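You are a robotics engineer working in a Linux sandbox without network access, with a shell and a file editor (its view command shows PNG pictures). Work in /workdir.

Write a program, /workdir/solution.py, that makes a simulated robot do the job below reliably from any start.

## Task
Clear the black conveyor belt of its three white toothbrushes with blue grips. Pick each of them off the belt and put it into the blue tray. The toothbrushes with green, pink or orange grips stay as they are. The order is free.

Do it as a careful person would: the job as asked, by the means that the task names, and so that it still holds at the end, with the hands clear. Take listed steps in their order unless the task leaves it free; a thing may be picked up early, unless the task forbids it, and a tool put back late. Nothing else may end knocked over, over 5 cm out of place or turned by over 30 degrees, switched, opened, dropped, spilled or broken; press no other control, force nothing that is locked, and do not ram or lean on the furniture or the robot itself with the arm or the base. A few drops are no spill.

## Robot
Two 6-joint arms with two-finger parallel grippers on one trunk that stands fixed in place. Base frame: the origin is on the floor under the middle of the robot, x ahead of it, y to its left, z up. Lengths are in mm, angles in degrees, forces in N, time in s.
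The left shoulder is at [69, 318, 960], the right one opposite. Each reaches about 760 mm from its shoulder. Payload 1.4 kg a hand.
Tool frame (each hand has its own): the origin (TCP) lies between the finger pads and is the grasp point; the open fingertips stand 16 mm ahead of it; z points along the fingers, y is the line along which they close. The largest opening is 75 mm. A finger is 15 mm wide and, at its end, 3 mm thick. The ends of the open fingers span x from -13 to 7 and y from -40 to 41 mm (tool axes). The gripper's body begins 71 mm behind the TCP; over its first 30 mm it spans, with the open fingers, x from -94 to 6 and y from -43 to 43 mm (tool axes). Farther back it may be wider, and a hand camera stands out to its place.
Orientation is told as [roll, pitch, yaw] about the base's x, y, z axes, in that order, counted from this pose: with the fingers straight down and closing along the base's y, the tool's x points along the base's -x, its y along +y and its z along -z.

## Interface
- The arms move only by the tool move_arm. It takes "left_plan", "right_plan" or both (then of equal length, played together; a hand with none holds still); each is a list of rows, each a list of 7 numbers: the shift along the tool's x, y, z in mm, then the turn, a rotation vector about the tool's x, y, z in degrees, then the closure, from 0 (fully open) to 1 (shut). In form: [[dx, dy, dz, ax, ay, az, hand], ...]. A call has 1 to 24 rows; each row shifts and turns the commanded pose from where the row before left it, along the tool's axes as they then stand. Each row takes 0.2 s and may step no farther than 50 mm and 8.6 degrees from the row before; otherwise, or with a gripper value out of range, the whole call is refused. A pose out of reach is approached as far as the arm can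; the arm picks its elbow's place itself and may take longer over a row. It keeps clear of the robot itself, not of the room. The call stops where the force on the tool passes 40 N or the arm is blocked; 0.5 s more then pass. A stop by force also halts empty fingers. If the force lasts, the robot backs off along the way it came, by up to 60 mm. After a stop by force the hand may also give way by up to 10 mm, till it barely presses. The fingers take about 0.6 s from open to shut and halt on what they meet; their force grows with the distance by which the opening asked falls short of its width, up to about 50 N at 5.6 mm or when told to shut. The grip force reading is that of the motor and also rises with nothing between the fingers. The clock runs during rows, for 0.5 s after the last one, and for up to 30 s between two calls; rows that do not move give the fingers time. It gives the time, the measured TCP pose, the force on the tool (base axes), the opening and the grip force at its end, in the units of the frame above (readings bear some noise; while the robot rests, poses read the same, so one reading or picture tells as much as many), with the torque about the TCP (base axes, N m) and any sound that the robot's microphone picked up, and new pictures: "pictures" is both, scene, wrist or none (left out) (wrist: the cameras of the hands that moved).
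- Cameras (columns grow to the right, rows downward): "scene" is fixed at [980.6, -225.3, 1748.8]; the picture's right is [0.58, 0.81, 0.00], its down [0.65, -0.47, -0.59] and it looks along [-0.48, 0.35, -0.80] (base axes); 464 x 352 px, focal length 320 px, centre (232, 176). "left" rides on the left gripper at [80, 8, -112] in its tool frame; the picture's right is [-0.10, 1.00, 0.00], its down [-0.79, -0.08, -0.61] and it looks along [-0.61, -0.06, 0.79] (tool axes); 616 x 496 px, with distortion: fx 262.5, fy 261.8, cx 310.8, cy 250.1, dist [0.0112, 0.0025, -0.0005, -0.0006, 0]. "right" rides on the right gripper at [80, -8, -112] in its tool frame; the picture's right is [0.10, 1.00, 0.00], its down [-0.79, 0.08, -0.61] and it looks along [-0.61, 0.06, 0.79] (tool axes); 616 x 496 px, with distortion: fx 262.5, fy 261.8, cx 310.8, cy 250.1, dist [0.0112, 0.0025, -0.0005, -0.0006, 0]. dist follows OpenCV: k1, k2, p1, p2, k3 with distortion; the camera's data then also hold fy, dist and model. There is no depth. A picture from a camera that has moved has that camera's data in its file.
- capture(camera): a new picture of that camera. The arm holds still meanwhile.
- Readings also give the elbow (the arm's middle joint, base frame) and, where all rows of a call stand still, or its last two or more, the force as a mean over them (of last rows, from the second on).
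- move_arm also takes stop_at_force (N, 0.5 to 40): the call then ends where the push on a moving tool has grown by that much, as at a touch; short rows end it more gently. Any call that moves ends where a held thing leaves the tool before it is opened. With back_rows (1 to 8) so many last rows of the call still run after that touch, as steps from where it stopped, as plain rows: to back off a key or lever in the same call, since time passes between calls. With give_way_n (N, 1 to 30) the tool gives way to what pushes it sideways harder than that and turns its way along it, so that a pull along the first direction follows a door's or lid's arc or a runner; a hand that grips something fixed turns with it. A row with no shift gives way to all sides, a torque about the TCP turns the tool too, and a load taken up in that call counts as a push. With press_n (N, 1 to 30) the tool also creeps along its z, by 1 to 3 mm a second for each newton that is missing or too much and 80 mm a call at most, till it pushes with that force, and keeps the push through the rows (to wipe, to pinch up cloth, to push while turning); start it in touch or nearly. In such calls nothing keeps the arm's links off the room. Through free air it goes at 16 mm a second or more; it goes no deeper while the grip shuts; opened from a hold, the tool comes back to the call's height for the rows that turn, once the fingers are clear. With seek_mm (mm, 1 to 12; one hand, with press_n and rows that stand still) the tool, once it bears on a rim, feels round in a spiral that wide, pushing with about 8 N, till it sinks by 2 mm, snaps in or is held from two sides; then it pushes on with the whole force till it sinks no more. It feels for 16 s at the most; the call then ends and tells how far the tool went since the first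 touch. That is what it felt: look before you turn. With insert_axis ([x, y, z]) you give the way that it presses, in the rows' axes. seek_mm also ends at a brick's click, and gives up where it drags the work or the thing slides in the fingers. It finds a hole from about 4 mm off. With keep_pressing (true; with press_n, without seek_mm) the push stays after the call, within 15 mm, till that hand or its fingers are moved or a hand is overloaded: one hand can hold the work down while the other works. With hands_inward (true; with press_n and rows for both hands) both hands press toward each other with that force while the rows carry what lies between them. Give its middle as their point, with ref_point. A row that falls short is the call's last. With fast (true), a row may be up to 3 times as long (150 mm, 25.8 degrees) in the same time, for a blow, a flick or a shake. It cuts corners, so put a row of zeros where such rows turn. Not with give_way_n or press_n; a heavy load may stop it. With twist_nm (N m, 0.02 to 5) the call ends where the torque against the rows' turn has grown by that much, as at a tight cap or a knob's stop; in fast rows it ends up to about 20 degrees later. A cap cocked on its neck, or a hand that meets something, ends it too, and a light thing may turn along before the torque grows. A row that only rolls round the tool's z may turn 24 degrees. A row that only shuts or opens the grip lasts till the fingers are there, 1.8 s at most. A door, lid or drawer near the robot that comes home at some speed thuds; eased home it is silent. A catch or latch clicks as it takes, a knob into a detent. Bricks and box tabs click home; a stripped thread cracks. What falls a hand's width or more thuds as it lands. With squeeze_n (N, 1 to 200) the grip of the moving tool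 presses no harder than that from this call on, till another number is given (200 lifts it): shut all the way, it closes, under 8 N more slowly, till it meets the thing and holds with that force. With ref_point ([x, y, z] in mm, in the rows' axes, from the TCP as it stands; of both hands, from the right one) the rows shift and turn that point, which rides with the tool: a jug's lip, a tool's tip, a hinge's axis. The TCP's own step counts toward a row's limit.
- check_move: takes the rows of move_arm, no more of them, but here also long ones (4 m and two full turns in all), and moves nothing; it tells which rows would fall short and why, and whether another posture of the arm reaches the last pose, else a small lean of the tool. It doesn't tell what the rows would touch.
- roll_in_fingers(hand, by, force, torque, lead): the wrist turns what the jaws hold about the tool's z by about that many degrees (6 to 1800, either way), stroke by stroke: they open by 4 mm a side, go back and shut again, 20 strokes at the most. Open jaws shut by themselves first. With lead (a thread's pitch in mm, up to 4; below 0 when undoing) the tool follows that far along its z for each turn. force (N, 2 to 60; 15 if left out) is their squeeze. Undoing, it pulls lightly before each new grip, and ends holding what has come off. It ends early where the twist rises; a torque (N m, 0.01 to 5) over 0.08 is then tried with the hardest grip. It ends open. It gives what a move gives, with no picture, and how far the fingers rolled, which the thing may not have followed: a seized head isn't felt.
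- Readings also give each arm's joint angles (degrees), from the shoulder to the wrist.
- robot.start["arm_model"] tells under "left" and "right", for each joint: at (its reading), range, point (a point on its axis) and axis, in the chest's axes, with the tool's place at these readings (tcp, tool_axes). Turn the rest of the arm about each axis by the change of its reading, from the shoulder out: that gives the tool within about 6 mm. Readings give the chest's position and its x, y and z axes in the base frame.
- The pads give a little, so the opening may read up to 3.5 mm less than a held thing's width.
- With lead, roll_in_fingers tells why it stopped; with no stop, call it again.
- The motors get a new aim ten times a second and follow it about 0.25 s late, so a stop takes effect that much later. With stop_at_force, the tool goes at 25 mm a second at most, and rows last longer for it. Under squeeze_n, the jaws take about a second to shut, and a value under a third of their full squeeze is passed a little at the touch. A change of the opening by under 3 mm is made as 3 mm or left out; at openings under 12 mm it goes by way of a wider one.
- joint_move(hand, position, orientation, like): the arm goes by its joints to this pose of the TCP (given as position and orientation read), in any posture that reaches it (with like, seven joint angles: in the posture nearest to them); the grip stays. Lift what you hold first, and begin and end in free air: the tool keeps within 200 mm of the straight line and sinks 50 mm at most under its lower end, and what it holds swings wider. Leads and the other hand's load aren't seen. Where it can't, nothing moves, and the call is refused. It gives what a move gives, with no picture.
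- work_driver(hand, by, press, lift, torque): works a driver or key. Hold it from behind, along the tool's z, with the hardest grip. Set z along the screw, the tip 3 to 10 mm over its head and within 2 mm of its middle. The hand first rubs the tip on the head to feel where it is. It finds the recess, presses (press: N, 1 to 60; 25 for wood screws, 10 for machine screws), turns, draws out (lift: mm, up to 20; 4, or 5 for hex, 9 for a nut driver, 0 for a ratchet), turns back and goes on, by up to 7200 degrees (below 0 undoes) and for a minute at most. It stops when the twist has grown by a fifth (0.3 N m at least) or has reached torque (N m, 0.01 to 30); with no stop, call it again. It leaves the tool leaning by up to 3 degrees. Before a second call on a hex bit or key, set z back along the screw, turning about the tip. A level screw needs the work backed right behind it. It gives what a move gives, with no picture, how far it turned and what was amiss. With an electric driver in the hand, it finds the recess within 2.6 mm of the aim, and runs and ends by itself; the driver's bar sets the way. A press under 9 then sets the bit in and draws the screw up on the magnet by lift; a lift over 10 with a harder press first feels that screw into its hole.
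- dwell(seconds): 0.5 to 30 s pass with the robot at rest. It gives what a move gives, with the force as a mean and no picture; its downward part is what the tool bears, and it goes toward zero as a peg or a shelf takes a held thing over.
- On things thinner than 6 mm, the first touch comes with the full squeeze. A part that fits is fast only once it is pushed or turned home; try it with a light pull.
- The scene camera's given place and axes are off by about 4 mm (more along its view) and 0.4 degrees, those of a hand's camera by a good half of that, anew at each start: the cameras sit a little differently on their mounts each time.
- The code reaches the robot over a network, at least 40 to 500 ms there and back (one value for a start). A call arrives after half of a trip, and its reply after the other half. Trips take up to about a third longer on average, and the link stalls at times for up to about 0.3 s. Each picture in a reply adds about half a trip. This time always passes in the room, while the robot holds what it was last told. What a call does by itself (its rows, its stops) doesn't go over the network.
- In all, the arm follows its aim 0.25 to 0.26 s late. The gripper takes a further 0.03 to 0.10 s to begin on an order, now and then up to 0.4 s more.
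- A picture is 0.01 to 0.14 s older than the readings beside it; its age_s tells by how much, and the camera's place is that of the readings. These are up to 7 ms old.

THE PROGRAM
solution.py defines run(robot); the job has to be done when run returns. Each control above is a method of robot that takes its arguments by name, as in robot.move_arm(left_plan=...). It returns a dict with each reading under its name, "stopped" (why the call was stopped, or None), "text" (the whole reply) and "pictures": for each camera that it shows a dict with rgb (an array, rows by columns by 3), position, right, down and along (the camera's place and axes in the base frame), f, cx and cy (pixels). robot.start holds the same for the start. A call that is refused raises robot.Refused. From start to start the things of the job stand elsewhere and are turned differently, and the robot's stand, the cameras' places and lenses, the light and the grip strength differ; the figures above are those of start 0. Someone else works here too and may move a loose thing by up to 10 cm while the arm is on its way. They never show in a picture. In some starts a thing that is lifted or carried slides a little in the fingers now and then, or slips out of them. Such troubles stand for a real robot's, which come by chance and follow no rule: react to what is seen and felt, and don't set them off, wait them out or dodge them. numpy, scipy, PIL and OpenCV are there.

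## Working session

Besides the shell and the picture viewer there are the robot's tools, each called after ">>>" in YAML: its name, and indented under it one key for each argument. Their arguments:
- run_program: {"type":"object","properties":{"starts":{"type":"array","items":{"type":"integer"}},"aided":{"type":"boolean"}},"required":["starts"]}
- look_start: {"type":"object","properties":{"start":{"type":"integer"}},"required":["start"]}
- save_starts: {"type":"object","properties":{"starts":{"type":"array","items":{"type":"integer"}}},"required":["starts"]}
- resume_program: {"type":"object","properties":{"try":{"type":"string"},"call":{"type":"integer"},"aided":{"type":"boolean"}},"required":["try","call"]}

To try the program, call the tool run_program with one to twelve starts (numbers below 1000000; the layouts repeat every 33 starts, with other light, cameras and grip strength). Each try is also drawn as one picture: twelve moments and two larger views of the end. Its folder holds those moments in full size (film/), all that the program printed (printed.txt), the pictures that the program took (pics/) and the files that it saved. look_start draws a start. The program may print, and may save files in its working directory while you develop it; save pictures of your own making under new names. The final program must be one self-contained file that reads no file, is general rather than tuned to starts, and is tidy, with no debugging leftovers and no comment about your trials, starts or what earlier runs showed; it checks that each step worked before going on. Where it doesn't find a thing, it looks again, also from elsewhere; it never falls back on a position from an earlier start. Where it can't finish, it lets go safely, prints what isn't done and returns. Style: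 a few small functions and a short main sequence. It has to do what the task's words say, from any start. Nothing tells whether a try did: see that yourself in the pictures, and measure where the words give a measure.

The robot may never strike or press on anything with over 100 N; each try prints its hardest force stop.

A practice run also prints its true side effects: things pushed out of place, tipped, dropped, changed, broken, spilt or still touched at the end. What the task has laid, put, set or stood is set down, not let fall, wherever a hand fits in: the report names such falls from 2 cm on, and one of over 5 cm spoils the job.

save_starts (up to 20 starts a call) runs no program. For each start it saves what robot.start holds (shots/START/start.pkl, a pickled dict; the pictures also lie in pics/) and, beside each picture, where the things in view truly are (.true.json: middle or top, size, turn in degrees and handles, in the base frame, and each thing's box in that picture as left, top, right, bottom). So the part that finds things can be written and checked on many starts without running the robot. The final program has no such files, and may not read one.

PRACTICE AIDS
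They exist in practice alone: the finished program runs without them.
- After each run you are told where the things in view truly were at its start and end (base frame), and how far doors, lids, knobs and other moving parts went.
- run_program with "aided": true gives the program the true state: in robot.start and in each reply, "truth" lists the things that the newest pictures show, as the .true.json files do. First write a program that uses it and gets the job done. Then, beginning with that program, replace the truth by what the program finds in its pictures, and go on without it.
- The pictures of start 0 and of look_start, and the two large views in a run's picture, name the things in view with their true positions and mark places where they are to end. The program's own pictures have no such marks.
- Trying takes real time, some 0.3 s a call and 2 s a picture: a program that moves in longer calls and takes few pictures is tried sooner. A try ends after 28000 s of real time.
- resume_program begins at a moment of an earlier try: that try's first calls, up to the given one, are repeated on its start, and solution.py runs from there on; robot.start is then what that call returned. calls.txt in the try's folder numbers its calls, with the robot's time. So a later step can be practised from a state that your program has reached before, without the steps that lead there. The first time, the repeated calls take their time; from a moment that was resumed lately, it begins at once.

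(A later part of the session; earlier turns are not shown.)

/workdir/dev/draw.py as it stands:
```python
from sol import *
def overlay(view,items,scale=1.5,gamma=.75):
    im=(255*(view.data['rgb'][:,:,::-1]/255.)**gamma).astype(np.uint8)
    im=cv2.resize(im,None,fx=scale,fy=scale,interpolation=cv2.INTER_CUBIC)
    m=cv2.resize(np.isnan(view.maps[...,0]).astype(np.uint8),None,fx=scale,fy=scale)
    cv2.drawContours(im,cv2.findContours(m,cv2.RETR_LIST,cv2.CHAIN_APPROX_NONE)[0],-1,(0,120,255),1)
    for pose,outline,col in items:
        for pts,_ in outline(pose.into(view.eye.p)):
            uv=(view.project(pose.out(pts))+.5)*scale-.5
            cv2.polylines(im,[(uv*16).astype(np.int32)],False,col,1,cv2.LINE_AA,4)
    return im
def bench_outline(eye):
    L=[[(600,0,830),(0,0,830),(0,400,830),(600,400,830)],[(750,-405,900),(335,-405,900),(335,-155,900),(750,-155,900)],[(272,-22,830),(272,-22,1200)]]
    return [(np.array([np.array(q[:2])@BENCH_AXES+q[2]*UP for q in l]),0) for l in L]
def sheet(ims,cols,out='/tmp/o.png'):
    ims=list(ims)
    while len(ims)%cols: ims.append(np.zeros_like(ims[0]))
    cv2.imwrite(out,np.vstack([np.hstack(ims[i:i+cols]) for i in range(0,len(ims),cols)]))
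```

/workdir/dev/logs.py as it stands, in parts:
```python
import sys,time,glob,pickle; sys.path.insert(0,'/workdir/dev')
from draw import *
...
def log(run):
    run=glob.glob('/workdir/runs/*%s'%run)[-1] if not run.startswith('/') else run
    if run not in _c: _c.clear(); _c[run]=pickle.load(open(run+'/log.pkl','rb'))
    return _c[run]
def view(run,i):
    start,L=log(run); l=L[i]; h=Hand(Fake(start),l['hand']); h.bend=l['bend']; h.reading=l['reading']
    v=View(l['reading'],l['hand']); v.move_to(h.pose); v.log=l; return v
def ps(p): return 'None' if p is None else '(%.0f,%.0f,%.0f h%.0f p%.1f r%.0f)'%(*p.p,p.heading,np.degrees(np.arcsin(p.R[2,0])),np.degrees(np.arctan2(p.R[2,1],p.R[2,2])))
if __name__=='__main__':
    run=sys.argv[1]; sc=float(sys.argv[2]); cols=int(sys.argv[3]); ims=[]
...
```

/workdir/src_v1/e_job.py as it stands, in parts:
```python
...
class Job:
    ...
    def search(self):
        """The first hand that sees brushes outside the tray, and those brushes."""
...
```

```bash
cd /workdir && sed -n '1,60p' runs/013_start0/trace.txt | cut -c1-230; echo; cat runs/013_start1/trace.txt | cut -c1-230
```

```text
[6] bend [-2.4 -2.2  2.2]
[13] bend [1.9 1.2 1.8]
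[14] #s tray 1.00 (702,-65,830 h153 p0 r-0)
[14] #3 tray 1.00 (712,-77,826 h152 p0 r1)
[16] #4 brushes 0.90(545,486,911 h44 p0 r-3) 0.88(513,535,908 h-151 p0 r0) 0.87(432,625,913 h58 p0 r1)
[16] choose left (432,625,913 h58 p0 r1) grip(-24,0,10 t20 r0)
[19] #5 track 0.95 [ 2.6  4.  -3.1] (430,629,910 h59 p0 r1)
[21] >> Setback: the brush is no longer where it lay
[24] #7 brushes 0.87(511,537,908 h-150 p0 r1) 0.86(515,634,913 h58 p0 r-0) 0.84(543,489,910 h44 p0 r-3)
[24] choose left (543,489,910 h44 p0 r-3) grip(-25,0,10 t25 r0)
[27] #8 track 0.94 [ 1.9 -4.1 -2.2] (547,487,909 h45 p0 r-1)
[29] #9 track 0.92 [ 0.6 -0.3 -0.3] (548,487,908 h45 p0 r-1)
[37] lower -1/1/17.9 -0/1/13.6 1/1/9.8 1/-0/5.6 0/0/1.3 0/0/0.9 0/0/0.7 0/0/1.0 rot [ 0.1 -0.3 -0.3] Fz 1.8
[38] width 11.8
[40] lay 7.9 (257,-28,6 h-112 p1 r0) roll 0
[43] #10 held 0.76 grip(-24,-0,11 t25 r6) w 11.8
[45] #11 held 0.84 grip(-24,-0,11 t25 r6) w 11.8
[51] lower -1/-2/20.6 -1/0/14.0 0/-1/11.7 -0/0/6.2 -0/-0/5.0 0/-1/4.4 rot [-1.1 -0.1 -0.2] Fz 6.5
[57] #12 tray 0.83 (712,-72,830 h153 p-1 r1)
[57] #12 brushes 0.91(500,66,839 h38 p0 r-8)
[57] choose right (500,66,839 h38 p0 r-8) grip(-72,0,10 t35 r0)
[60] #13 tray 1.00 (722,-73,821 h153 p-1 r0)
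[60] #13 brushes 0.91(509,60,834 h38 p0 r-1)
[60] choose right (509,60,834 h38 p0 r-1) grip(-67,0,9 t40 r0)
[63] #14 track 0.88 [ 0.8 -2.7 -0. ] (511,58,834 h38 p0 r-0)
[65] #15 track 0.87 [0.1 0.1 0.1] (511,58,834 h38 p0 r1)
[72] lower 1/3/18.0 1/1/13.5 1/0/8.5 -0/1/2.9 1/-0/2.0 1/-0/1.6 1/-0/2.0 rot [ 0.1 -0.9  0. ] Fz 3.8
[73] width 12.2
[75] lay 2.4 (-0,-8,11 h180 p0 r0) roll 30
[77] #16 held 0.58 grip(-81,0,9 t61 r-1) w 12.2
[77] #16 ttray 0.99 [1.4 3.8 6.7] (719,-76,828 h153 p-1 r-1)
[79] #17 held 0.60 grip(-92,3,9 t62 r-9) w 12.2
[79] #17 ttray 0.99 [ 1.2 -3.9  5. ] (720,-72,833 h154 p-1 r-2)
[84] lower 3/-1/18.4 1/-0/19.0 -1/1/21.2 -1/1/20.7 -1/-0/19.2 rot [-0.5 -0.4  0.2] Fz -2.4
[84] >> Setback: the brush came down on something
[87] #18 held 0.65 grip(-82,4,9 t63 r-12) w 12.2
[87] #18 tray 1.00 (709,-71,827 h153 p-1 r0)
[87] lay 0.9 (0,-8,11 h180 p-0 r-0) roll 10
[89] #19 held 0.64 grip(-75,7,7 t75 r-25) w 12.2
[89] #19 ttray 1.00 [-6.3 -6.8  4.8] (718,-67,832 h155 p-1 r-2)
[91] #20 held 0.65 grip(-83,6,8 t73 r-23) w 12.2
[91] #20 ttray 1.00 [-1.9  3.8 -0.6] (718,-72,832 h155 p-1 r-2)
[96] lower -2/1/13.0 -1/1/12.4 -2/2/12.9 -2/3/12.9 -2/3/13.5 rot [0.3 0.  1.1] Fz 1.5
[102] #21 tray 1.00 (709,-71,827 h153 p-1 r0)
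[102] #21 brushes 0.69(708,-57,834 h-33 p0 r-7) 0.58(773,-20,836 h-27 p0 r7)
[105] #22 brushes 0.92(517,631,913 h57 p0 r0) 0.88(513,535,908 h-151 p0 r0)
[105] choose left (517,631,913 h57 p0 r0) grip(-41,0,10 t30 r0)
[108] #23 track 0.92 [ 4.4  5.  -2.2] (516,638,911 h58 p0 r0)
[110] #24 track 0.92 [ 1.   0.1 -0.7] (516,638,910 h58 p0 r-0)
[117] lower -2/-1/16.2 0/-0/13.0 -0/0/6.7 -0/-0/1.3 0/-0/0.7 0/-0/0.4 0/-0/0.8 rot [-0.4 -0.7 -0.3] Fz 1.7
[118] width 12.5
[123] #25 held 0.68 grip(-41,1,11 t30 r-0) w 12.5
[123] #25 tray 0.99 (705,-66,832 h152 p-1 r0)
[123] lay 6.4 (246,-23,10 h-112 p-0 r1) roll 0
[125] #26 held 0.75 grip(-41,0,11 t30 r2) w 12.5
[127] #27 held 0.77 grip(-41,-0,11 t30 r4) w 12.5
[131] lower -1/-1/19.7 -1/-1/14.2 -1/-0/8.9 -1/-1/4.4 rot [-0.6  0.3 -0.2] Fz 1.3
[137] #28 tray 0.96 (704,-68,829 h154 p-1 r1)
[137] #28 brushes 0.91(501,65,839 h37 p0 r-7)
[137] choose right (501,65,839 h37 p0 r-7) grip(-56,0,10 t30 r0)

[6] bend [1.6 2.2 0.7]
[13] bend [ 1.4  0.6 -0.8]
[14] #s tray 1.00 (518,5,830 h120 p0 r-0)
[14] #3 tray 1.00 (525,6,822 h120 p0 r1)
[16] #4 brushes 0.92(482,536,912 h24 p0 r-1) 0.88(382,570,912 h37 p0 r2) 0.85(577,508,908 h-133 p0 r7)
[16] choose left (482,536,912 h24 p0 r-1) grip(-25,0,10 t25 r0)
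[19] #5 track 0.96 [ 1.2  5.1 -1.6] (481,541,911 h25 p0 r-1)
[21] #6 track 0.95 [ 0.4  0.6 -0.6] (481,542,910 h25 p0 r-1)
[29] lower -0/-3/18.1 -0/0/11.7 0/0/8.6 0/0/3.8 2/1/-0.7 2/1/-0.9 2/0/-1.1 1/1/-0.7 rot [ 0.1 -1.  -0.2] Fz 4.3
[30] width 11.7
[32] lay 0.3 (0,-17,11 h180 p-0 r-0) roll 10
[35] #7 held 0.77 grip(-22,-0,9 t26 r-1) w 11.7
[35] #7 ttray 0.97 [10.8  3.   7.8] (518,14,830 h120 p0 r1)
[37] #8 held 0.83 grip(-22,1,9 t26 r-9) w 11.7
[37] #8 ttray 1.00 [ 1.4 -0.3  1.1] (517,16,831 h120 p-0 r0)
[45] lower 1/-5/21.3 -1/-1/19.7 -1/-0/17.3 0/0/14.7 1/1/12.9 -1/0/7.6 0/1/5.2 2/2/2.2 rot [ 0.3 -0.4  0.2] Fz 3.8
[51] #9 tray 1.00 (514,9,830 h120 p0 r1)
[51] #9 brushes 0.77(537,17,840 h-60 p0 r-2)
[53] #10 brushes 0.88(381,571,912 h37 p0 r2) 0.84(576,510,907 h-133 p0 r7)
[53] choose left (381,571,912 h37 p0 r2) grip(-25,0,10 t25 r0)
[56] #11 track 0.96 [ 1.4  3.2 -1.4] (380,575,911 h37 p0 r0)
[58] #12 track 0.95 [ 0.2  0.6 -0.3] (380,575,911 h37 p0 r-0)
[66] lower -3/1/18.0 -1/0/13.6 0/0/7.8 0/-0/3.0 0/-0/-1.1 0/-0/-1.3 1/-0/-1.6 0/-0/-1.2 rot [ 0.3 -0.9 -0. ] Fz 3.7
[67] width 11.9
[69] lay 0.1 (0,17,11 h180 p-0 r0) roll 0
[72] #13 held 0.71 grip(-26,-1,9 t26 r-1) w 11.9
[72] #13 ttray 1.00 [ 2.4 -3.8 -0.5] (516,13,829 h120 p0 r1)
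[74] #14 held 0.69 grip(-26,-1,9 t26 r-0) w 11.9
[74] #14 ttray 1.00 [0.6 0.  0.8] (516,14,830 h120 p0 r0)
[82] lower 1/-4/19.3 0/-1/16.9 1/-0/15.5 -0/-1/9.1 2/0/7.9 4/2/6.4 6/2/4.6 8/4/2.9 rot [ 0.9 -2.4 -0.2] Fz 4.5
[88] #15 tray 1.00 (516,7,830 h120 p0 r1)
[88] #15 brushes 0.74(507,-3,841 h-59 p0 r1) 0.73(538,15,840 h-60 p0 r2)
[90] #16 brushes 0.84(576,510,908 h-133 p0 r6)
[90] choose left (576,510,908 h-133 p0 r6) grip(17,0,10 t-35 r0)
[93] >> Setback: the brush is no longer where it lay
[95] #18 brushes 0.47(612,343,905 h-47 p0 r-12)
[97] #19 brushes 0.57(493,562,909 h-121 p0 r94)
[99] #20 brushes 0.59(586,329,908 h-48 p0 r14)
[101] #21 brushes 0.77(492,562,909 h-121 p0 r90)
[101] choose left (492,562,909 h-121 p0 r90) grip(-0,0,10 t-25 r0)
[104] #22 track 0.86 [-1.8  0.5 -0.3] (493,563,910 h-121 p0 r81)
[106] #23 track 0.85 [ 0.7 -0.3  1.1] (492,563,910 h-120 p0 r80)
[113] lower -1/0/10.4 0/-0/7.3 1/-0/3.5 0/0/0.1 -0/-1/-0.2 0/-0/-0.4 -0/-0/-0.1 rot [-0.1 -0.4 -0.3] Fz 1.2
[114] width 9.4
[116] lay 0.1 (-0,51,11 h0 p-0 r0) roll 0
[119] #24 held 0.52 grip(-0,10,0 t-73 r-63) w 9.4
[119] #24 tray 0.68 (518,11,829 h121 p0 r1)
[119] #24 ttray 0.68 [ 2.5 -3.4 -0.3] (518,11,829 h121 p0 r1)
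[121] #25 held 0.62 grip(8,10,-1 t-72 r-63) w 9.4
[121] #25 tray 0.85 (518,11,830 h121 p0 r0)
[121] #25 ttray 0.85 [-0.2 -0.5  0.7] (518,11,830 h121 p0 r0)
[123] lower -2/-4/7.5 -2/-3/4.3 rot [-0.3  0.9 -0.5] Fz -0.1
[129] #26 tray 1.00 (517,9,829 h120 p0 r1)
[129] #26 brushes 0.79(510,-3,840 h-59 p0 r4)
[131] #27 brushes
[133] #28 brushes 0.60(586,329,908 h-48 p0 r-11)
[133] choose left (586,329,908 h-48 p0 r-11) grip(-70,0,10 t25 r0)
[136] >> Setback: the brush is no longer where it lay
[138] #30 brushes 0.61(613,325,907 h-48 p0 r-10)
[138] choose left (613,325,907 h-48 p0 r-10) grip(-71,0,10 t30 r0)
[141] >> Setback: the brush is no longer where it lay
[143] #32 brushes 0.55(619,326,906 h-48 p0 r-20)
[145] #33 brushes
[147] #34 brushes 0.57(585,330,908 h-48 p0 r15)
[149] #35 brushes
[152] #36 tray 1.00 (517,9,829 h120 p0 r1)
[152] #36 brushes 0.77(508,-1,841 h-59 p0 r2)
[154] #37 tray 0.99 (516,7,829 h120 p0 r1)
[154] #37 brushes 0.78(507,-5,840 h-59 p0 r5)
[156] #38 tray 0.83 (514,6,831 h120 p0 r1)
[156] #38 brushes 0.45(536,13,842 h-60 p0 r11)
[159] #39 tray 0.99 (514,19,835 h120 p-0 r1)
[159] #39 brushes 0.63(505,7,845 h-59 p0 r10) 0.60(535,25,845 h-59 p0 r6) 0.50(463,10,845 h-60 p0 r-10)
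[161] #40 tray 1.00 (515,17,834 h120 p-0 r2)
[161] #40 brushes 0.62(507,5,844 h-59 p0 r10) 0.62(537,23,844 h-59 p0 r5)
[163] #41 tray 0.99 (517,13,838 h120 p1 r2)
[163] #41 brushes 0.62(537,20,848 h-60 p0 r9) 0.62(508,3,847 h-60 p0 r9)
[164] >> Not done: only 2 of the 3 brushes were seen in the tray.
```

View /workdir/runs/013_start0/film.png

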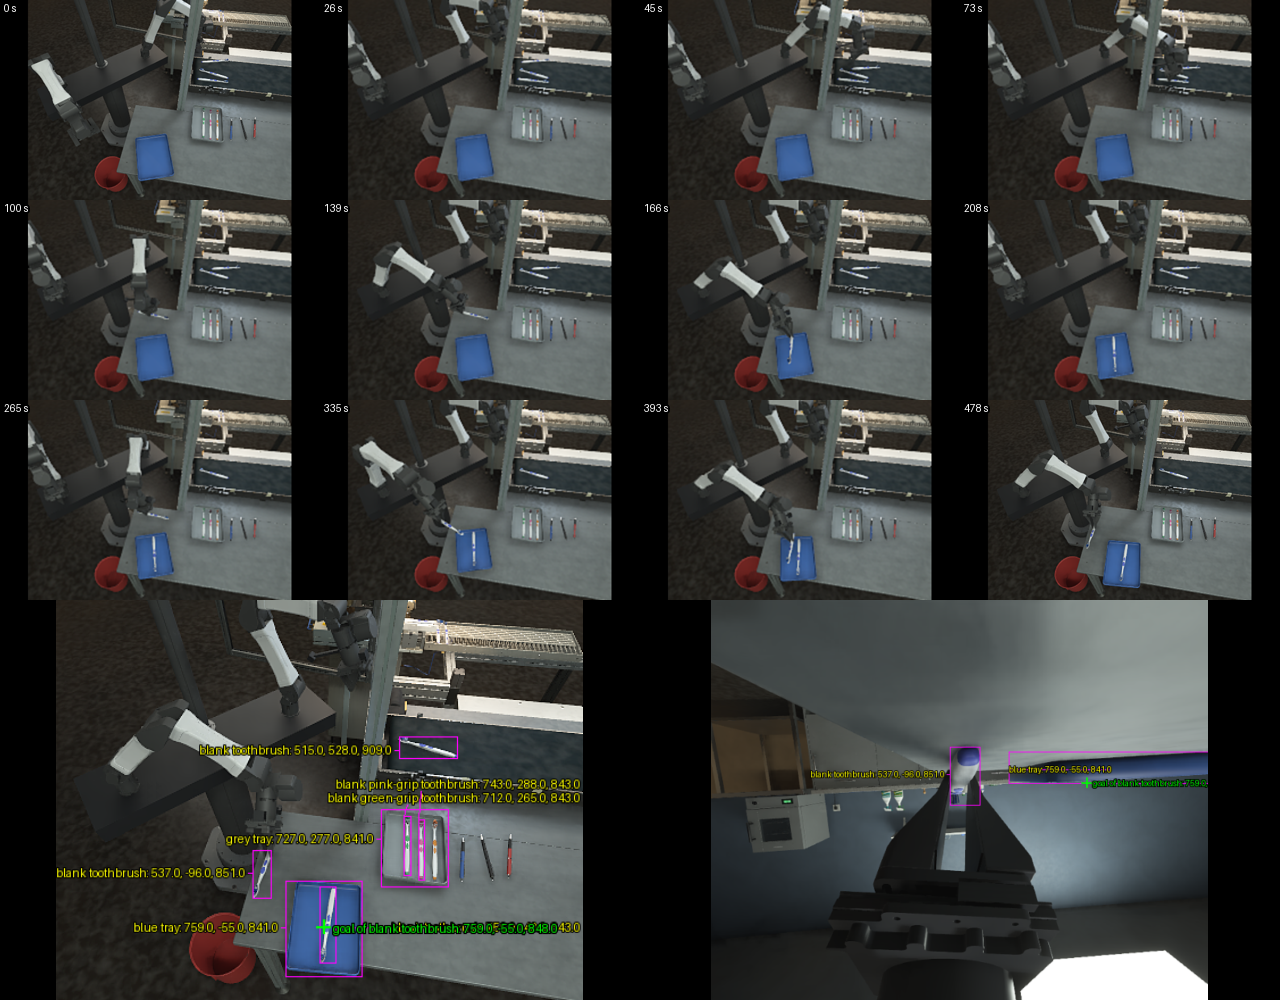

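```bash
cd /workdir && sed -n '61,100p' runs/013_start0/trace.txt | cut -c1-200; python dev/logs.py 013_start0 -0.9 3 15 16 17 18 19 20
```

```text
[140] #29 tray 1.00 (714,-73,823 h153 p-1 r0)
[140] #29 brushes 0.92(509,57,835 h37 p0 r-1)
[140] choose right (509,57,835 h37 p0 r-1) grip(-42,0,10 t35 r0)
[143] #30 track 0.88 [ 1.  -2.2 -0.9] (511,56,834 h37 p0 r0)
[145] #31 track 0.88 [ 1.5 -0.5 -0.8] (513,56,833 h37 p0 r0)
[152] lower 1/3/17.4 1/1/13.2 1/0/7.5 1/0/2.9 1/1/1.9 1/0/1.8 1/0/2.3 rot [ 0.3 -0.5  0. ] Fz 3.7
[153] width 12.2
[155] lay 2.5 (-0,26,11 h180 p-0 r0) roll 30
[157] #32 held 0.68 grip(-37,2,11 t36 r-2) w 12.2
[157] #32 ttray 1.00 [2.3 2.7 4.9] (710,-74,828 h154 p-0 r-1)
[159] #33 held 0.74 grip(-87,-5,-4 t57 r-3) w 12.2
[159] #33 ttray 1.00 [ 1.8  0.8 -0.1] (708,-74,828 h154 p-0 r-2)
[164] lower 4/12/31.8 1/8/31.1 1/6/31.4 1/6/30.8 -1/0/31.5 rot [ 5.4  1.  -1.4] Fz -1.4
[164] >> Setback: the brush came down on something
[167] #34 held 0.59 grip(-94,-6,-5 t57 r-2) w 12.2
[167] #34 tray 0.94 (682,-57,828 h152 p-0 r1)
[167] lay 4.1 (0,25,11 h180 p0 r-0) roll 10
[169] #35 held 0.58 grip(-93,-4,-6 t58 r-6) w 12.2
[169] #35 ttray 0.94 [-7.4 -6.2  5.1] (691,-54,833 h152 p-1 r-2)
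[171] #36 held 0.57 grip(-87,-2,-7 t59 r10) w 12.2
[171] #36 ttray 0.96 [-2.7  2.1 -0.3] (693,-58,833 h153 p-1 r-2)
[173] >> Setback: the right hand fell short of its aim
[174] >> Setback: the right hand fell short of its aim
[177] #37 held 0.57 grip(-87,-3,-8 t61 r15) w 12.2
[177] #37 tray 0.92 (700,-62,827 h150 p-0 r1)
[177] lay 2.5 (0,26,11 h180 p-0 r-0) roll 10
[179] #38 held 0.51 grip(-80,-1,-7 t60 r13) w 12.2
[179] #38 ttray 0.94 [-5.4 -7.4  6.4] (708,-58,833 h151 p-1 r-2)
[181] #39 held 0.67 grip(-76,1,-8 t73 r17) w 12.2
[181] #39 ttray 0.99 [-3.1  2.8 -0.4] (709,-62,833 h152 p-1 r-2)
[182] >> Setback: the right hand fell short of its aim
[183] >> Setback: the right hand fell short of its aim
[186] #40 held 0.62 grip(-85,0,-6 t64 r22) w 12.2
[186] #40 tray 0.91 (724,-65,827 h149 p-1 r0)
[186] lay 3.4 (0,26,11 h180 p0 r-0) roll 20
[188] #41 held 0.68 grip(-88,3,-5 t74 r30) w 12.2
[188] #41 ttray 0.93 [-3.2 -4.6  5.5] (729,-62,832 h151 p-1 r-2)
[190] #42 held 0.70 grip(-86,5,-4 t85 r33) w 12.2
[190] #42 ttray 0.96 [-1.7  1.3 -0.2] (730,-64,832 h151 p-1 r-2)
[192] >> Setback: the right hand fell short of its aim
```

View /tmp/o.png

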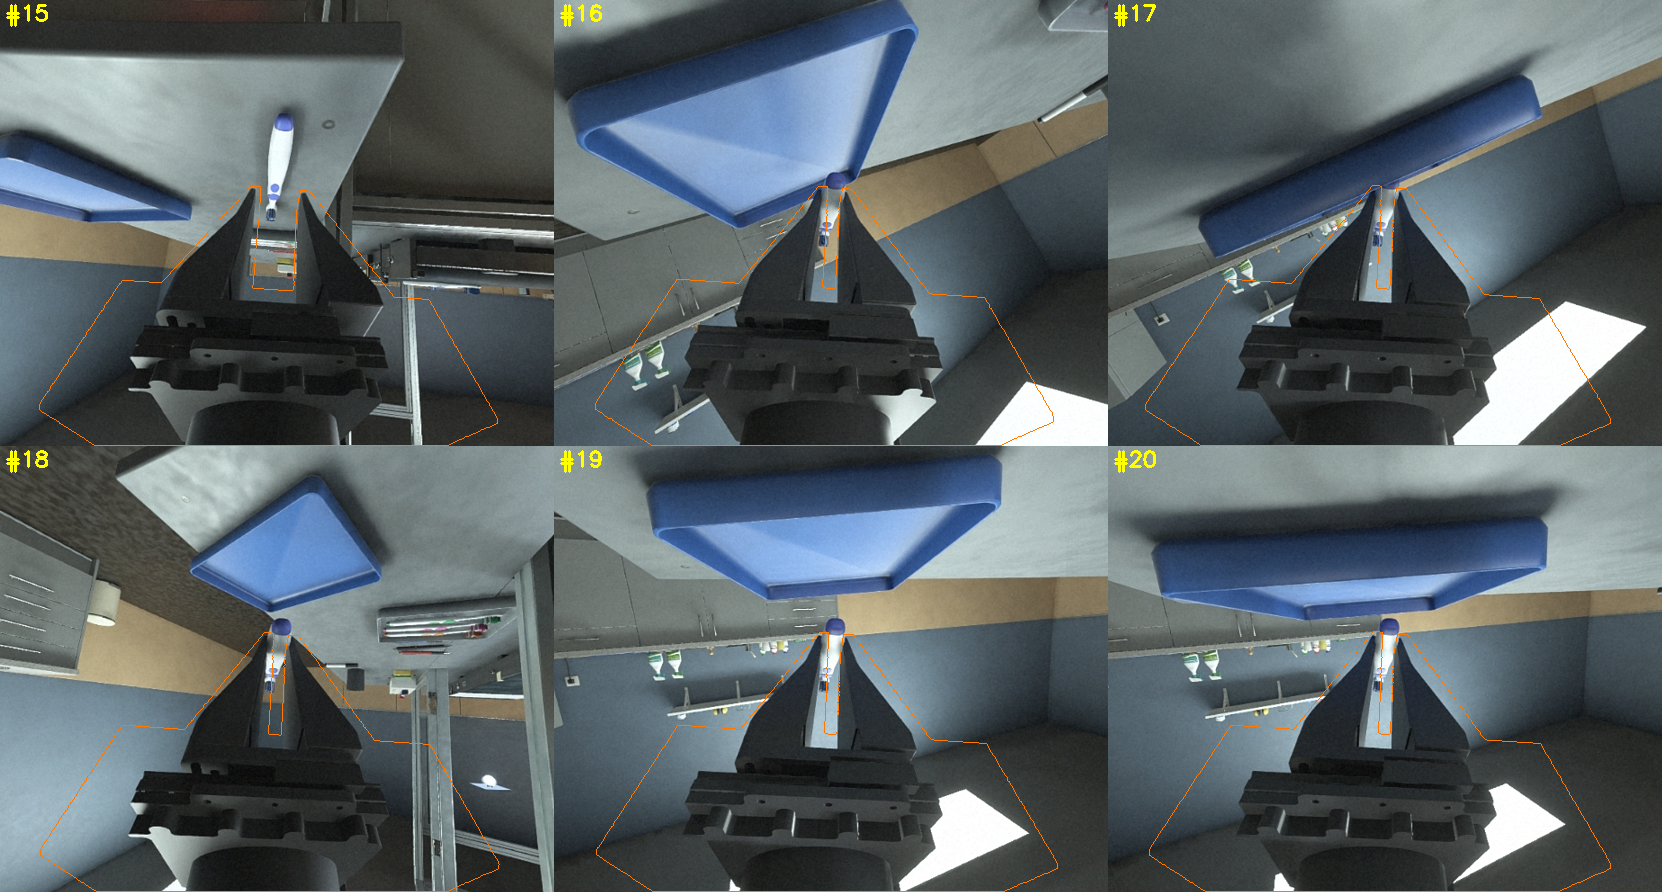

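```bash
cd /workdir && cat > dev/held_set.py <<'E'
import sys,re; sys.path.insert(0,'/workdir/dev')
from logs import *
def held_views(run):
    "index, planned grip text, first-held flag"
    out=[]; g=None
    for l in open(glob.glob('/workdir/runs/*%s'%run)[-1]+'/trace.txt'):
        if 'choose' in l: g=re.search(r'grip\(.*\)',l).group(0); first=True
        m=re.search(r'#(\d+) held (\S+) (grip\(.*\))',l)
        if m: out.append((int(m.group(1)),g,m.group(3),first)); first=False
    return out
if __name__=='__main__':
    ims=[]
    for run in sys.argv[1:]:
        for i,g,e,first in held_views(run):
            if not (first or 'a' in __import__('os').environ.get('ALL','')): continue
            im=view(run,i).data['rgb'][60:310,275:345,::-1]
            im=cv2.resize(im,None,fx=1.7,fy=1.7,interpolation=cv2.INTER_CUBIC)
            cv2.putText(im,run[-3:]+'#%d'%i,(0,12),0,.45,(0,255,255),1); cv2.putText(im,g[4:],(0,26),0,.33,(0,255,255),1); cv2.putText(im,e[4:],(0,40),0,.33,(0,255,0),1)
            ims.append(im)
    sheet(ims,14)
E
python dev/held_set.py 013_start0 013_start1 013_start2 013_start3 013_start4 013_start5; for s in 2 3 4 5; do echo "== $s"; grep -E "held|lay|Setback|choose|lower" runs/013_start$s/trace.txt | cut -c1-170 | sed 's/ rot.*//' ; done | head -150
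```

```text
== 2
[16] choose left (482,495,909 h37 p0 r-0) grip(-41,0,10 t30 r0)
[29] lower 1/-1/19.6 1/-1/14.3 -1/-0/9.1 -1/0/4.3 0/-0/0.3 0/-0/-0.1 0/0/-0.2 0/-0/0.2
[32] lay 2.0 (0,-9,11 h180 p-0 r-0) roll 30
[35] #7 held 0.76 grip(-38,-0,10 t31 r6) w 12.4
[37] #8 held 0.77 grip(-37,-0,10 t31 r9) w 12.4
[42] lower -1/-4/19.9 -1/-2/21.2 0/-1/22.3 2/2/21.2 1/1/24.2
[42] >> Setback: the brush came down on something
[45] #9 held 0.77 grip(-36,-1,9 t31 r10) w 12.4
[45] lay 2.0 (0,-9,11 h180 p-0 r0) roll 30
[47] #10 held 0.78 grip(-37,-1,9 t31 r13) w 12.4
[49] #11 held 0.75 grip(-37,-0,9 t31 r8) w 12.4
[56] lower -1/0/20.0 0/-0/15.8 0/0/11.4 -0/0/5.8 1/1/5.4 2/3/5.1 2/3/5.6
[65] choose left (509,450,908 h45 p0 r-2) grip(-41,0,10 t30 r0)
[78] lower 0/-0/17.5 0/0/12.6 0/0/6.7 1/0/2.3 1/0/-0.1 1/0/-0.3 1/0/-0.6 1/0/-0.3
[81] lay 1.0 (-0,26,11 h180 p0 r0) roll 20
[84] #16 held 0.71 grip(-37,-0,9 t31 r6) w 12.4
[86] #17 held 0.68 grip(-38,-0,9 t31 r8) w 12.4
[93] lower 2/-2/17.5 1/-1/12.7 0/0/7.5 0/1/5.2 2/2/4.6 4/4/4.8 4/4/5.3
[102] choose left (546,424,908 h41 p0 r-2) grip(-41,0,10 t30 r0)
[115] lower 1/-1/18.7 0/0/12.4 1/0/8.6 0/0/3.5 0/0/0.0 0/0/0.0 0/1/-0.4 0/1/-0.0
[118] lay 0.5 (-0,51,11 h180 p-0 r0) roll 10
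[121] #22 held 0.73 grip(-38,-0,10 t31 r6) w 12.5
[123] #23 held 0.71 grip(-38,-1,10 t31 r7) w 12.5
[128] lower -1/-0/20.5 1/-1/15.5 -1/-1/9.6 0/0/5.5 2/2/3.6
== 3
[16] choose left (424,533,911 h45 p0 r-1) grip(-57,0,10 t35 r0)
[29] lower -0/-1/20.9 0/-1/15.2 0/-1/10.2 0/0/5.2 0/-0/2.0 0/0/1.8 0/-0/1.3 0/0/2.0
[32] lay 1.2 (-0,9,11 h180 p0 r0) roll -20
[35] #7 held 0.70 grip(-53,-3,11 t36 r9) w 12.5
[37] #8 held 0.63 grip(-51,-4,11 t38 r17) w 12.5
[46] lower -4/-2/23.0 -1/0/22.9 0/-0/21.5 -0/0/15.8 -0/0/13.1 -0/-0/9.2 0/-0/7.7 1/-0/5.9 2/-1/3.5
[55] choose left (527,499,909 h-137 p0 r3) grip(27,0,9 t-40 r0)
[67] lower -1/0/16.2 -0/0/12.0 -0/-0/6.4 0/-0/3.3 1/-0/2.9 1/0/2.3 1/0/2.8
[70] lay 0.8 (-0,-26,11 h0 p-0 r-0) roll 10
[73] #13 held 0.58 grip(45,1,9 t-61 r1) w 10.4
[75] #14 held 0.55 grip(60,-7,12 t-53 r8) w 10.4
[80] lower -5/-0/14.9 -2/0/16.3 -1/1/15.7 -0/0/13.4 0/0/16.3
[89] choose left (401,570,909 h-134 p0 r-1) grip(27,0,9 t-40 r0)
[101] lower -1/-1/16.1 0/-1/11.6 0/-1/6.9 1/-0/3.2 1/0/2.8 1/0/2.2 0/0/2.9
[104] lay 1.1 (0,51,11 h0 p-0 r0) roll 20
[107] #19 held 1.15 grip(13,-3,12 t-62 r-0) w 10.4
[109] #20 held 0.59 grip(38,-6,12 t-62 r2) w 10.4
[114] lower -2/1/18.5 -1/1/18.5 -1/-1/20.7 0/-2/20.9 -0/1/18.6
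[114] >> Setback: the brush came down on something
[117] #21 held 0.60 grip(33,-10,13 t-63 r7) w 10.4
[117] lay 0.1 (0,60,11 h-0 p-0 r-0) roll 0
[119] #22 held 0.67 grip(-20,4,15 t-63 r-10) w 10.4
[121] #23 held 0.69 grip(-14,-0,16 t-63 r-10) w 10.4
[126] lower -2/-4/16.8 -1/-4/16.9 -1/-4/17.1 -0/-4/16.4 -0/-3/17.0
[126] >> Setback: the brush came down on something
[129] #24 held 0.56 grip(-13,-2,16 t-64 r-12) w 10.4
[129] lay 5.3 (8,59,11 h-8 p-0 r0) roll 0
[131] #25 held 0.72 grip(-32,-9,15 t-62 r-3) w 10.4
[131] >> Setback: the tray is no longer where it stood
[134] #26 held 0.60 grip(-27,-9,12 t-61 r-1) w 10.4
[136] #27 held 0.57 grip(-17,-9,11 t-61 r-0) w 10.4
[138] #28 held 0.68 grip(-25,-9,13 t-61 r2) w 10.4
[138] >> Setback: the blue tray is not to be seen
[140] #29 held 0.68 grip(-3,-8,10 t-62 r5) w 10.4
[140] lay 0.1 (0,51,11 h0 p-0 r0) roll 0
[142] #30 held 0.58 grip(-10,-9,9 t-63 r11) w 10.4
[144] #31 held 0.44 grip(3,-11,5 t-71 r22) w 10.4
[150] lower -1/-0/20.2 -0/-1/17.5 1/-2/17.6 3/-3/17.9 4/-4/16.1 3/-3/16.6
[150] >> Setback: the brush came down on something
[153] #32 held 0.44 grip(-2,-13,6 t-71 r22) w 10.4
[153] lay 0.2 (-0,51,11 h-0 p-0 r-0) roll 0
[155] #33 held 0.51 grip(18,-3,14 t-61 r-4) w 10.4
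[157] #34 held 0.55 grip(46,-7,11 t-62 r5) w 10.4
[168] lower -2/0/25.3 -1/-1/25.9 -0/-1/25.6 -0/-0/22.6 0/-0/21.9 0/-1/18.5 -0/-1/12.8 1/-1/11.6 2/-2/12.0 2/-3/12.4 2/-3/13.5
== 4
[16] choose left (508,450,911 h45 p0 r-3) grip(-23,0,10 t15 r0)
[30] lower -1/1/20.0 -1/-0/14.9 -0/-0/11.7 1/-1/7.2 1/-1/2.7 2/-0/-1.3 1/-1/-1.7 2/-0/-1.9 1/-1/-1.3
[33] lay 5.3 (232,129,9 h-59 p1 r0) roll 0
[36] #7 held 0.86 grip(-22,-3,8 t15 r3) w 11.7
[38] #8 held 0.82 grip(-22,-3,8 t15 r2) w 11.7
[44] lower 0/-1/15.3 -1/0/11.2 -1/-0/11.1 -0/0/10.8 -1/-0/10.4 -0/0/11.4
[50] choose right (468,38,844 h40 p0 r-7) grip(-24,0,10 t20 r0)
[53] choose right (481,36,840 h39 p0 r-1) grip(-10,0,10 t25 r0)
[66] lower 3/0/19.0 0/0/10.9 2/1/8.6 1/0/3.5 0/1/-1.7 1/1/-2.2 1/0/-2.4 0/0/-1.9
[69] lay 2.2 (0,-8,11 h-0 p0 r-0) roll -30
[71] #13 held 0.71 grip(-11,2,9 t26 r0) w 10.9
[73] #14 held 0.80 grip(-11,3,9 t26 r-5) w 10.9
[78] lower -3/-0/20.9 -0/-0/17.0 0/-0/11.9 -1/0/7.8 -0/-0/3.2
[87] choose left (539,540,912 h46 p0 r-1) grip(-40,0,10 t25 r0)
[92] >> Setback: the brush is no longer where it lay
[95] choose left (511,448,912 h44 p0 r-3) grip(-23,0,10 t15 r0)
[108] lower 0/1/15.1 0/1/11.2 -1/0/5.5 -1/0/1.8 -0/1/-1.4 -0/0/-1.6 -1/1/-1.8 -1/1/-0.7
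[114] #22 held 0.72 grip(-23,-2,10 t15 r-3) w 11.7
[114] lay 4.2 (217,119,11 h-59 p1 r1) roll 0
[116] #23 held 0.85 grip(-24,-4,10 t15 r3) w 11.7
[118] #24 held 0.81 grip(-24,-4,10 t15 r3) w 11.7
[122] lower 0/1/16.3 0/-1/13.6 0/-0/7.2 1/0/2.0
[128] choose right (469,38,843 h40 p0 r-8) grip(-24,0,10 t20 r0)
[131] choose right (483,37,840 h40 p0 r-1) grip(-10,0,10 t25 r0)
[144] lower 2/2/18.5 -0/1/12.2 -0/0/7.3 -1/-0/1.2 -1/-0/-2.1 -1/-0/-2.2 -1/-1/-2.6 -1/-0/-2.2
[147] lay 1.4 (0,26,11 h0 p0 r0) roll -20
[149] #29 held 0.78 grip(-12,2,8 t25 r-5) w 10.9
[151] #30 held 0.86 grip(-13,2,8 t25 r-6) w 10.9
[157] lower -3/0/22.5 -1/-0/19.9 -1/-1/16.1 0/-1/10.3 -0/-1/4.6 0/-1/1.4
[166] choose left (504,550,909 h-137 p0 r1) grip(-0,0,10 t-25 r0)
[178] lower 1/2/13.1 0/2/6.7 2/2/3.1 1/2/0.9 1/2/0.5 1/2/-0.1 1/2/0.3
[184] #35 held 0.63 grip(10,3,19 t-26 r-1) w 10.9
[184] lay 4.3 (216,119,11 h121 p-1 r-1) roll 0
[186] #36 held 0.63 grip(12,6,19 t-26 r-11) w 10.9
[188] #37 held 0.66 grip(11,6,18 t-26 r-11) w 10.9
[194] lower -1/0/21.5 -0/0/18.2 -0/0/13.1 -0/-1/10.1 1/-0/5.0 1/0/0.7
[200] choose right (461,25,840 h-136 p0 r8) grip(-15,0,10 t-25 r0)
[203] choose right (473,29,836 h-138 p0 r2) grip(-0,0,10 t-25 r0)
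[216] lower 1/1/19.3 1/1/13.4 -0/0/6.9 -0/-0/3.5 1/0/-0.1 1/-0/-0.1 1/-0/-0.3 1/0/-0.0
[219] lay 1.5 (0,60,11 h180 p-0 r0) roll 10
[221] #42 held 0.68 grip(-1,-1,10 t-26 r-3) w 10.9
[223] #43 held 0.71 grip(-0,-1,11 t-26 r-3) w 10.9
[229] lower 1/1/16.4 0/0/14.0 0/-0/11.2 -0/-1/9.3 0/-2/5.6 -0/-1/0.2
== 5
[16] choose left (481,525,907 h46 p0 r-4) grip(-72,0,10 t35 r0)
[29] lower 0/0/17.2 -1/-0/13.3 -0/0/7.5 -0/-0/2.4 1/0/0.4 1/0/0.2 1/1/-0.0 1/0/0.4
[32] lay 2.9 (-0,-8,11 h180 p0 r-0) roll 30
[35] #7 held 0.65 grip(-66,4,7 t36 r3) w 12.0
[35] >> Setback: the tray is no longer where it stood
[38] #8 held 0.81 grip(-64,5,6 t36 r-8) w 12.0
[38] lay 2.3 (0,-9,11 h180 p-0 r-0) roll 30
[40] #9 held 0.65 grip(-65,-0,8 t40 r24) w 12.0
[42] #10 held 0.83 grip(-78,-4,1 t64 r23) w 12.0
[47] lower 2/3/12.0 2/3/11.6 2/3/11.4 2/3/11.6 2/1/11.8
[56] choose left (388,567,906 h37 p0 r1) grip(-41,0,10 t30 r0)
[61] >> Setback: the brush is no longer where it lay
[64] choose left (439,598,906 h37 p0 r-0) grip(-26,0,10 t30 r0)
[77] lower -0/3/18.4 1/1/14.1 -0/0/7.7 0/-0/3.3 0/-0/1.1 0/-0/0.9 0/-0/0.5 0/-0/1.0
[80] lay 6.9 (0,60,11 h180 p-0 r0) roll 20
[83] #18 held 0.79 grip(-22,3,10 t31 r3) w 11.8
[85] #19 held 0.75 grip(-22,3,10 t31 r2) w 11.8
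[89] lower 2/-3/16.9 1/-0/14.1 0/0/8.3 0/1/3.3
[98] choose left (506,468,903 h-151 p0 r6) grip(27,2,12 t-41 r-11)
[110] lower 2/1/18.3 1/1/13.3 1/0/9.2 0/0/2.8 0/0/2.0 0/1/1.9 0/1/2.1
[113] lay 9.6 (81,166,10 h2 p2 r0) roll 0
[116] #24 held 0.73 grip(19,4,11 t-62 r-8) w 8.9
[118] #25 held 0.70 grip(23,0,11 t-61 r-2) w 8.9
[128] >> Setback: the left hand fell short of its aim
[129] >> Setback: the left hand fell short of its aim
[132] #26 held 0.50 grip(21,2,12 t-63 r-14) w 8.7
[132] lay 9.0 (4,25,11 h-8 p-0 r-0) roll -30
[134] #27 held 0.65 grip(-3,3,12 t-62 r-11) w 8.7
[136] #28 held 0.58 grip(-22,11,11 t-65 r-14) w 8.7
[136] >> Setback: the tray is no longer where it stood
[139] #29 held 0.37 grip(-20,11,9 t-66 r-15) w 8.7
[139] lay 9.2 (83,162,9 h2 p0 r0) roll 0
[141] #30 held 0.68 grip(19,13,8 t-66 r-16) w 8.7
[143] #31 held 0.50 grip(30,-11,11 t-77 r27) w 8.7
[148] lower 1/4/20.1 -1/3/15.2 0/2/10.6 -1/0/4.8 1/1/1.0
```

View /tmp/o.png

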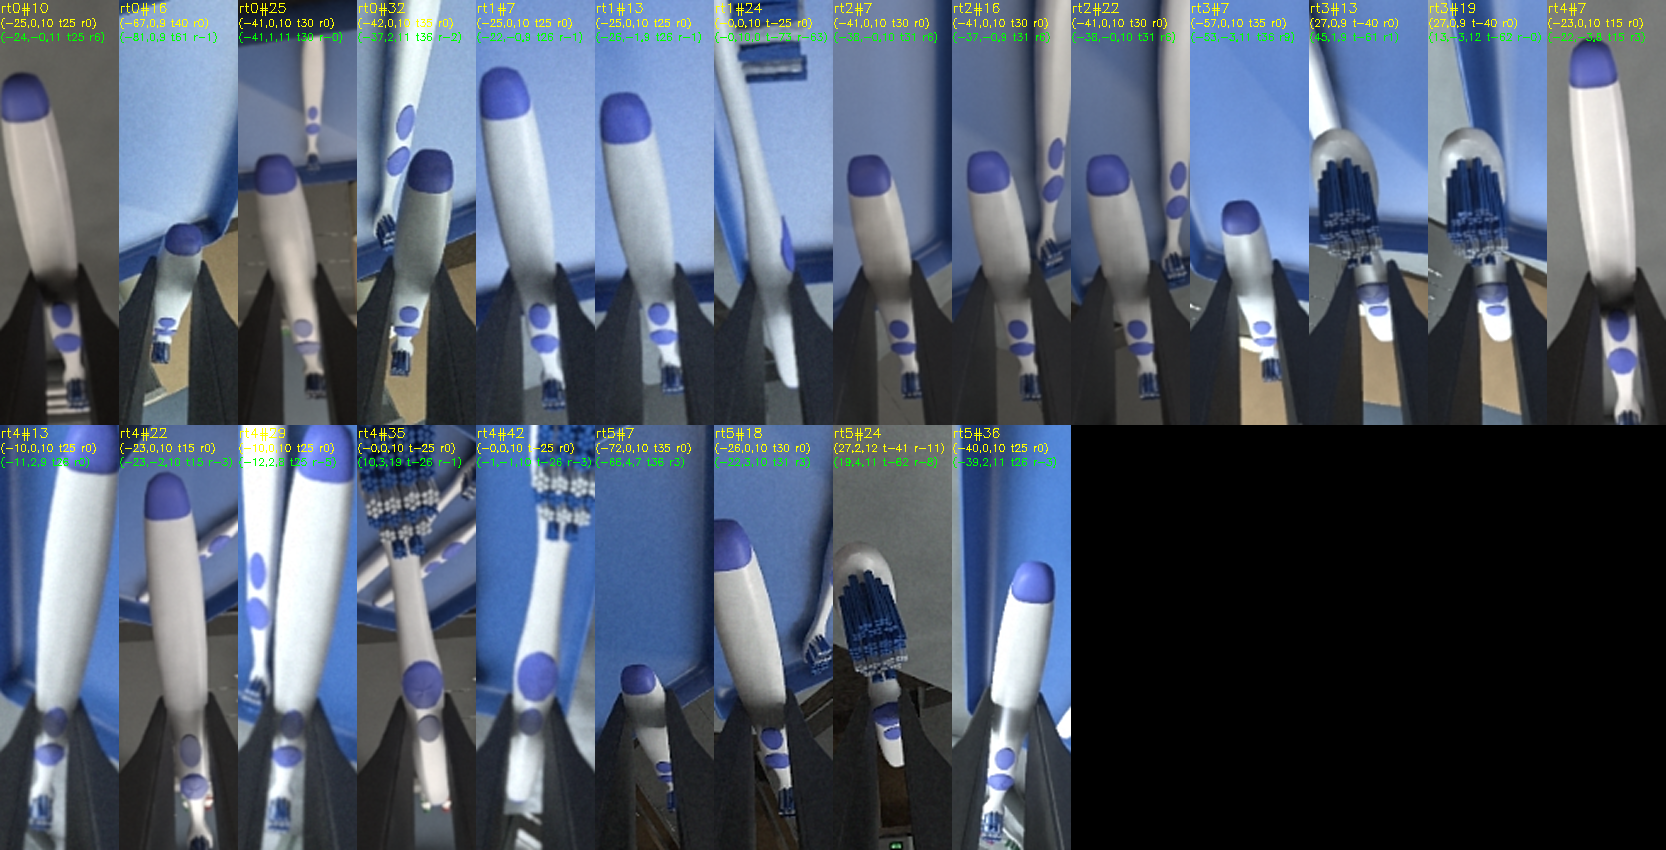

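```bash
cd /workdir && sed -n '1,30p' runs/013_start2/trace.txt | cut -c1-200; grep -E "tray" runs/013_start5/trace.txt | head -8; sed -n '10,18p' runs/013_start4/trace.txt | cut -c1-200;  python dev/logs.py 013_start2 1.2 2 7 8 10 11
```

```text
[6] bend [-0.2 -3.6  2.8]
[13] bend [ 1.  -0.9 -1.8]
[14] #s tray 1.00 (589,-44,830 h111 p0 r-1)
[14] #3 tray 1.00 (600,-66,818 h111 p-1 r0)
[16] #4 brushes 0.96(482,495,909 h37 p0 r-0) 0.90(509,449,908 h44 p0 r-2) 0.90(547,423,908 h41 p0 r-2)
[16] choose left (482,495,909 h37 p0 r-0) grip(-41,0,10 t30 r0)
[19] #5 track 0.96 [ 4.3  1.3 -2.7] (485,499,906 h37 p0 r0)
[21] #6 track 0.95 [ 0.4  0.9 -0.3] (485,500,906 h37 p0 r-0)
[29] lower 1/-1/19.6 1/-1/14.3 -1/-0/9.1 -1/0/4.3 0/-0/0.3 0/-0/-0.1 0/0/-0.2 0/-0/0.2 rot [-0.2 -0.5 -0.5] Fz 5.2
[30] width 12.5
[32] lay 2.0 (0,-9,11 h180 p-0 r-0) roll 30
[35] #7 held 0.76 grip(-38,-0,10 t31 r6) w 12.4
[35] #7 tray 0.91 (586,-55,829 h111 p-1 r1)
[35] #7 ttray 0.91 [11.2  9.6 11.3] (587,-59,829 h111 p-1 r-0)
[37] #8 held 0.77 grip(-37,-0,10 t31 r9) w 12.4
[37] #8 ttray 1.00 [ 2.9 -0.   1.5] (586,-56,830 h111 p-1 r1)
[42] lower -1/-4/19.9 -1/-2/21.2 0/-1/22.3 2/2/21.2 1/1/24.2 rot [-0.4  0.6 -0.2] Fz -1.4
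[42] >> Setback: the brush came down on something
[45] #9 held 0.77 grip(-36,-1,9 t31 r10) w 12.4
[45] #9 tray 1.00 (587,-59,826 h111 p-1 r1)
[45] lay 2.0 (0,-9,11 h180 p-0 r0) roll 30
[47] #10 held 0.78 grip(-37,-1,9 t31 r13) w 12.4
[47] #10 ttray 1.00 [2.4 1.8 2.8] (585,-57,829 h111 p-1 r1)
[49] #11 held 0.75 grip(-37,-0,9 t31 r8) w 12.4
[49] #11 ttray 0.98 [-0.5 -0.1  0.4] (585,-57,829 h110 p-1 r1)
[56] lower -1/0/20.0 0/-0/15.8 0/0/11.4 -0/0/5.8 1/1/5.4 2/3/5.1 2/3/5.6 rot [ 1.1 -1.1  0.2] Fz 0.3
[62] #12 tray 1.00 (586,-60,826 h111 p-1 r1)
[62] #12 brushes 0.86(603,-60,839 h-71 p0 r2)
[65] #13 brushes 0.92(509,450,908 h45 p0 r-2) 0.90(546,425,908 h41 p0 r-3)
[65] choose left (509,450,908 h45 p0 r-2) grip(-41,0,10 t30 r0)
[14] #s tray 1.00 (611,-67,830 h97 p-0 r0)
[14] #3 tray 1.00 (647,-73,819 h97 p-1 r0)
[35] #7 tray 1.00 (627,-63,828 h98 p-1 r-0)
[35] >> Setback: the tray is no longer where it stood
[38] #8 tray 1.00 (632,-68,828 h97 p-2 r0)
[40] #9 ttray 0.99 [5.4 3.9 0.9] (627,-63,828 h98 p-1 r-0)
[42] #10 ttray 1.00 [ 0.2 -0.1  0. ] (627,-62,828 h98 p-1 r0)
[53] #11 tray 1.00 (628,-63,827 h98 p-2 r-0)
[31] width 11.7
[33] lay 5.3 (232,129,9 h-59 p1 r0) roll 0
[36] #7 held 0.86 grip(-22,-3,8 t15 r3) w 11.7
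[38] #8 held 0.82 grip(-22,-3,8 t15 r2) w 11.7
[44] lower 0/-1/15.3 -1/0/11.2 -1/-0/11.1 -0/0/10.8 -1/-0/10.4 -0/0/11.4 rot [-0.6 -0.1 -0.4] Fz 3.0
[50] #9 tray 0.98 (616,-162,834 h98 p-2 r2)
[50] #9 brushes 0.93(468,38,844 h40 p0 r-7)
[50] choose right (468,38,844 h40 p0 r-7) grip(-24,0,10 t20 r0)
[53] #10 tray 1.00 (632,-156,827 h98 p-1 r-0)
```

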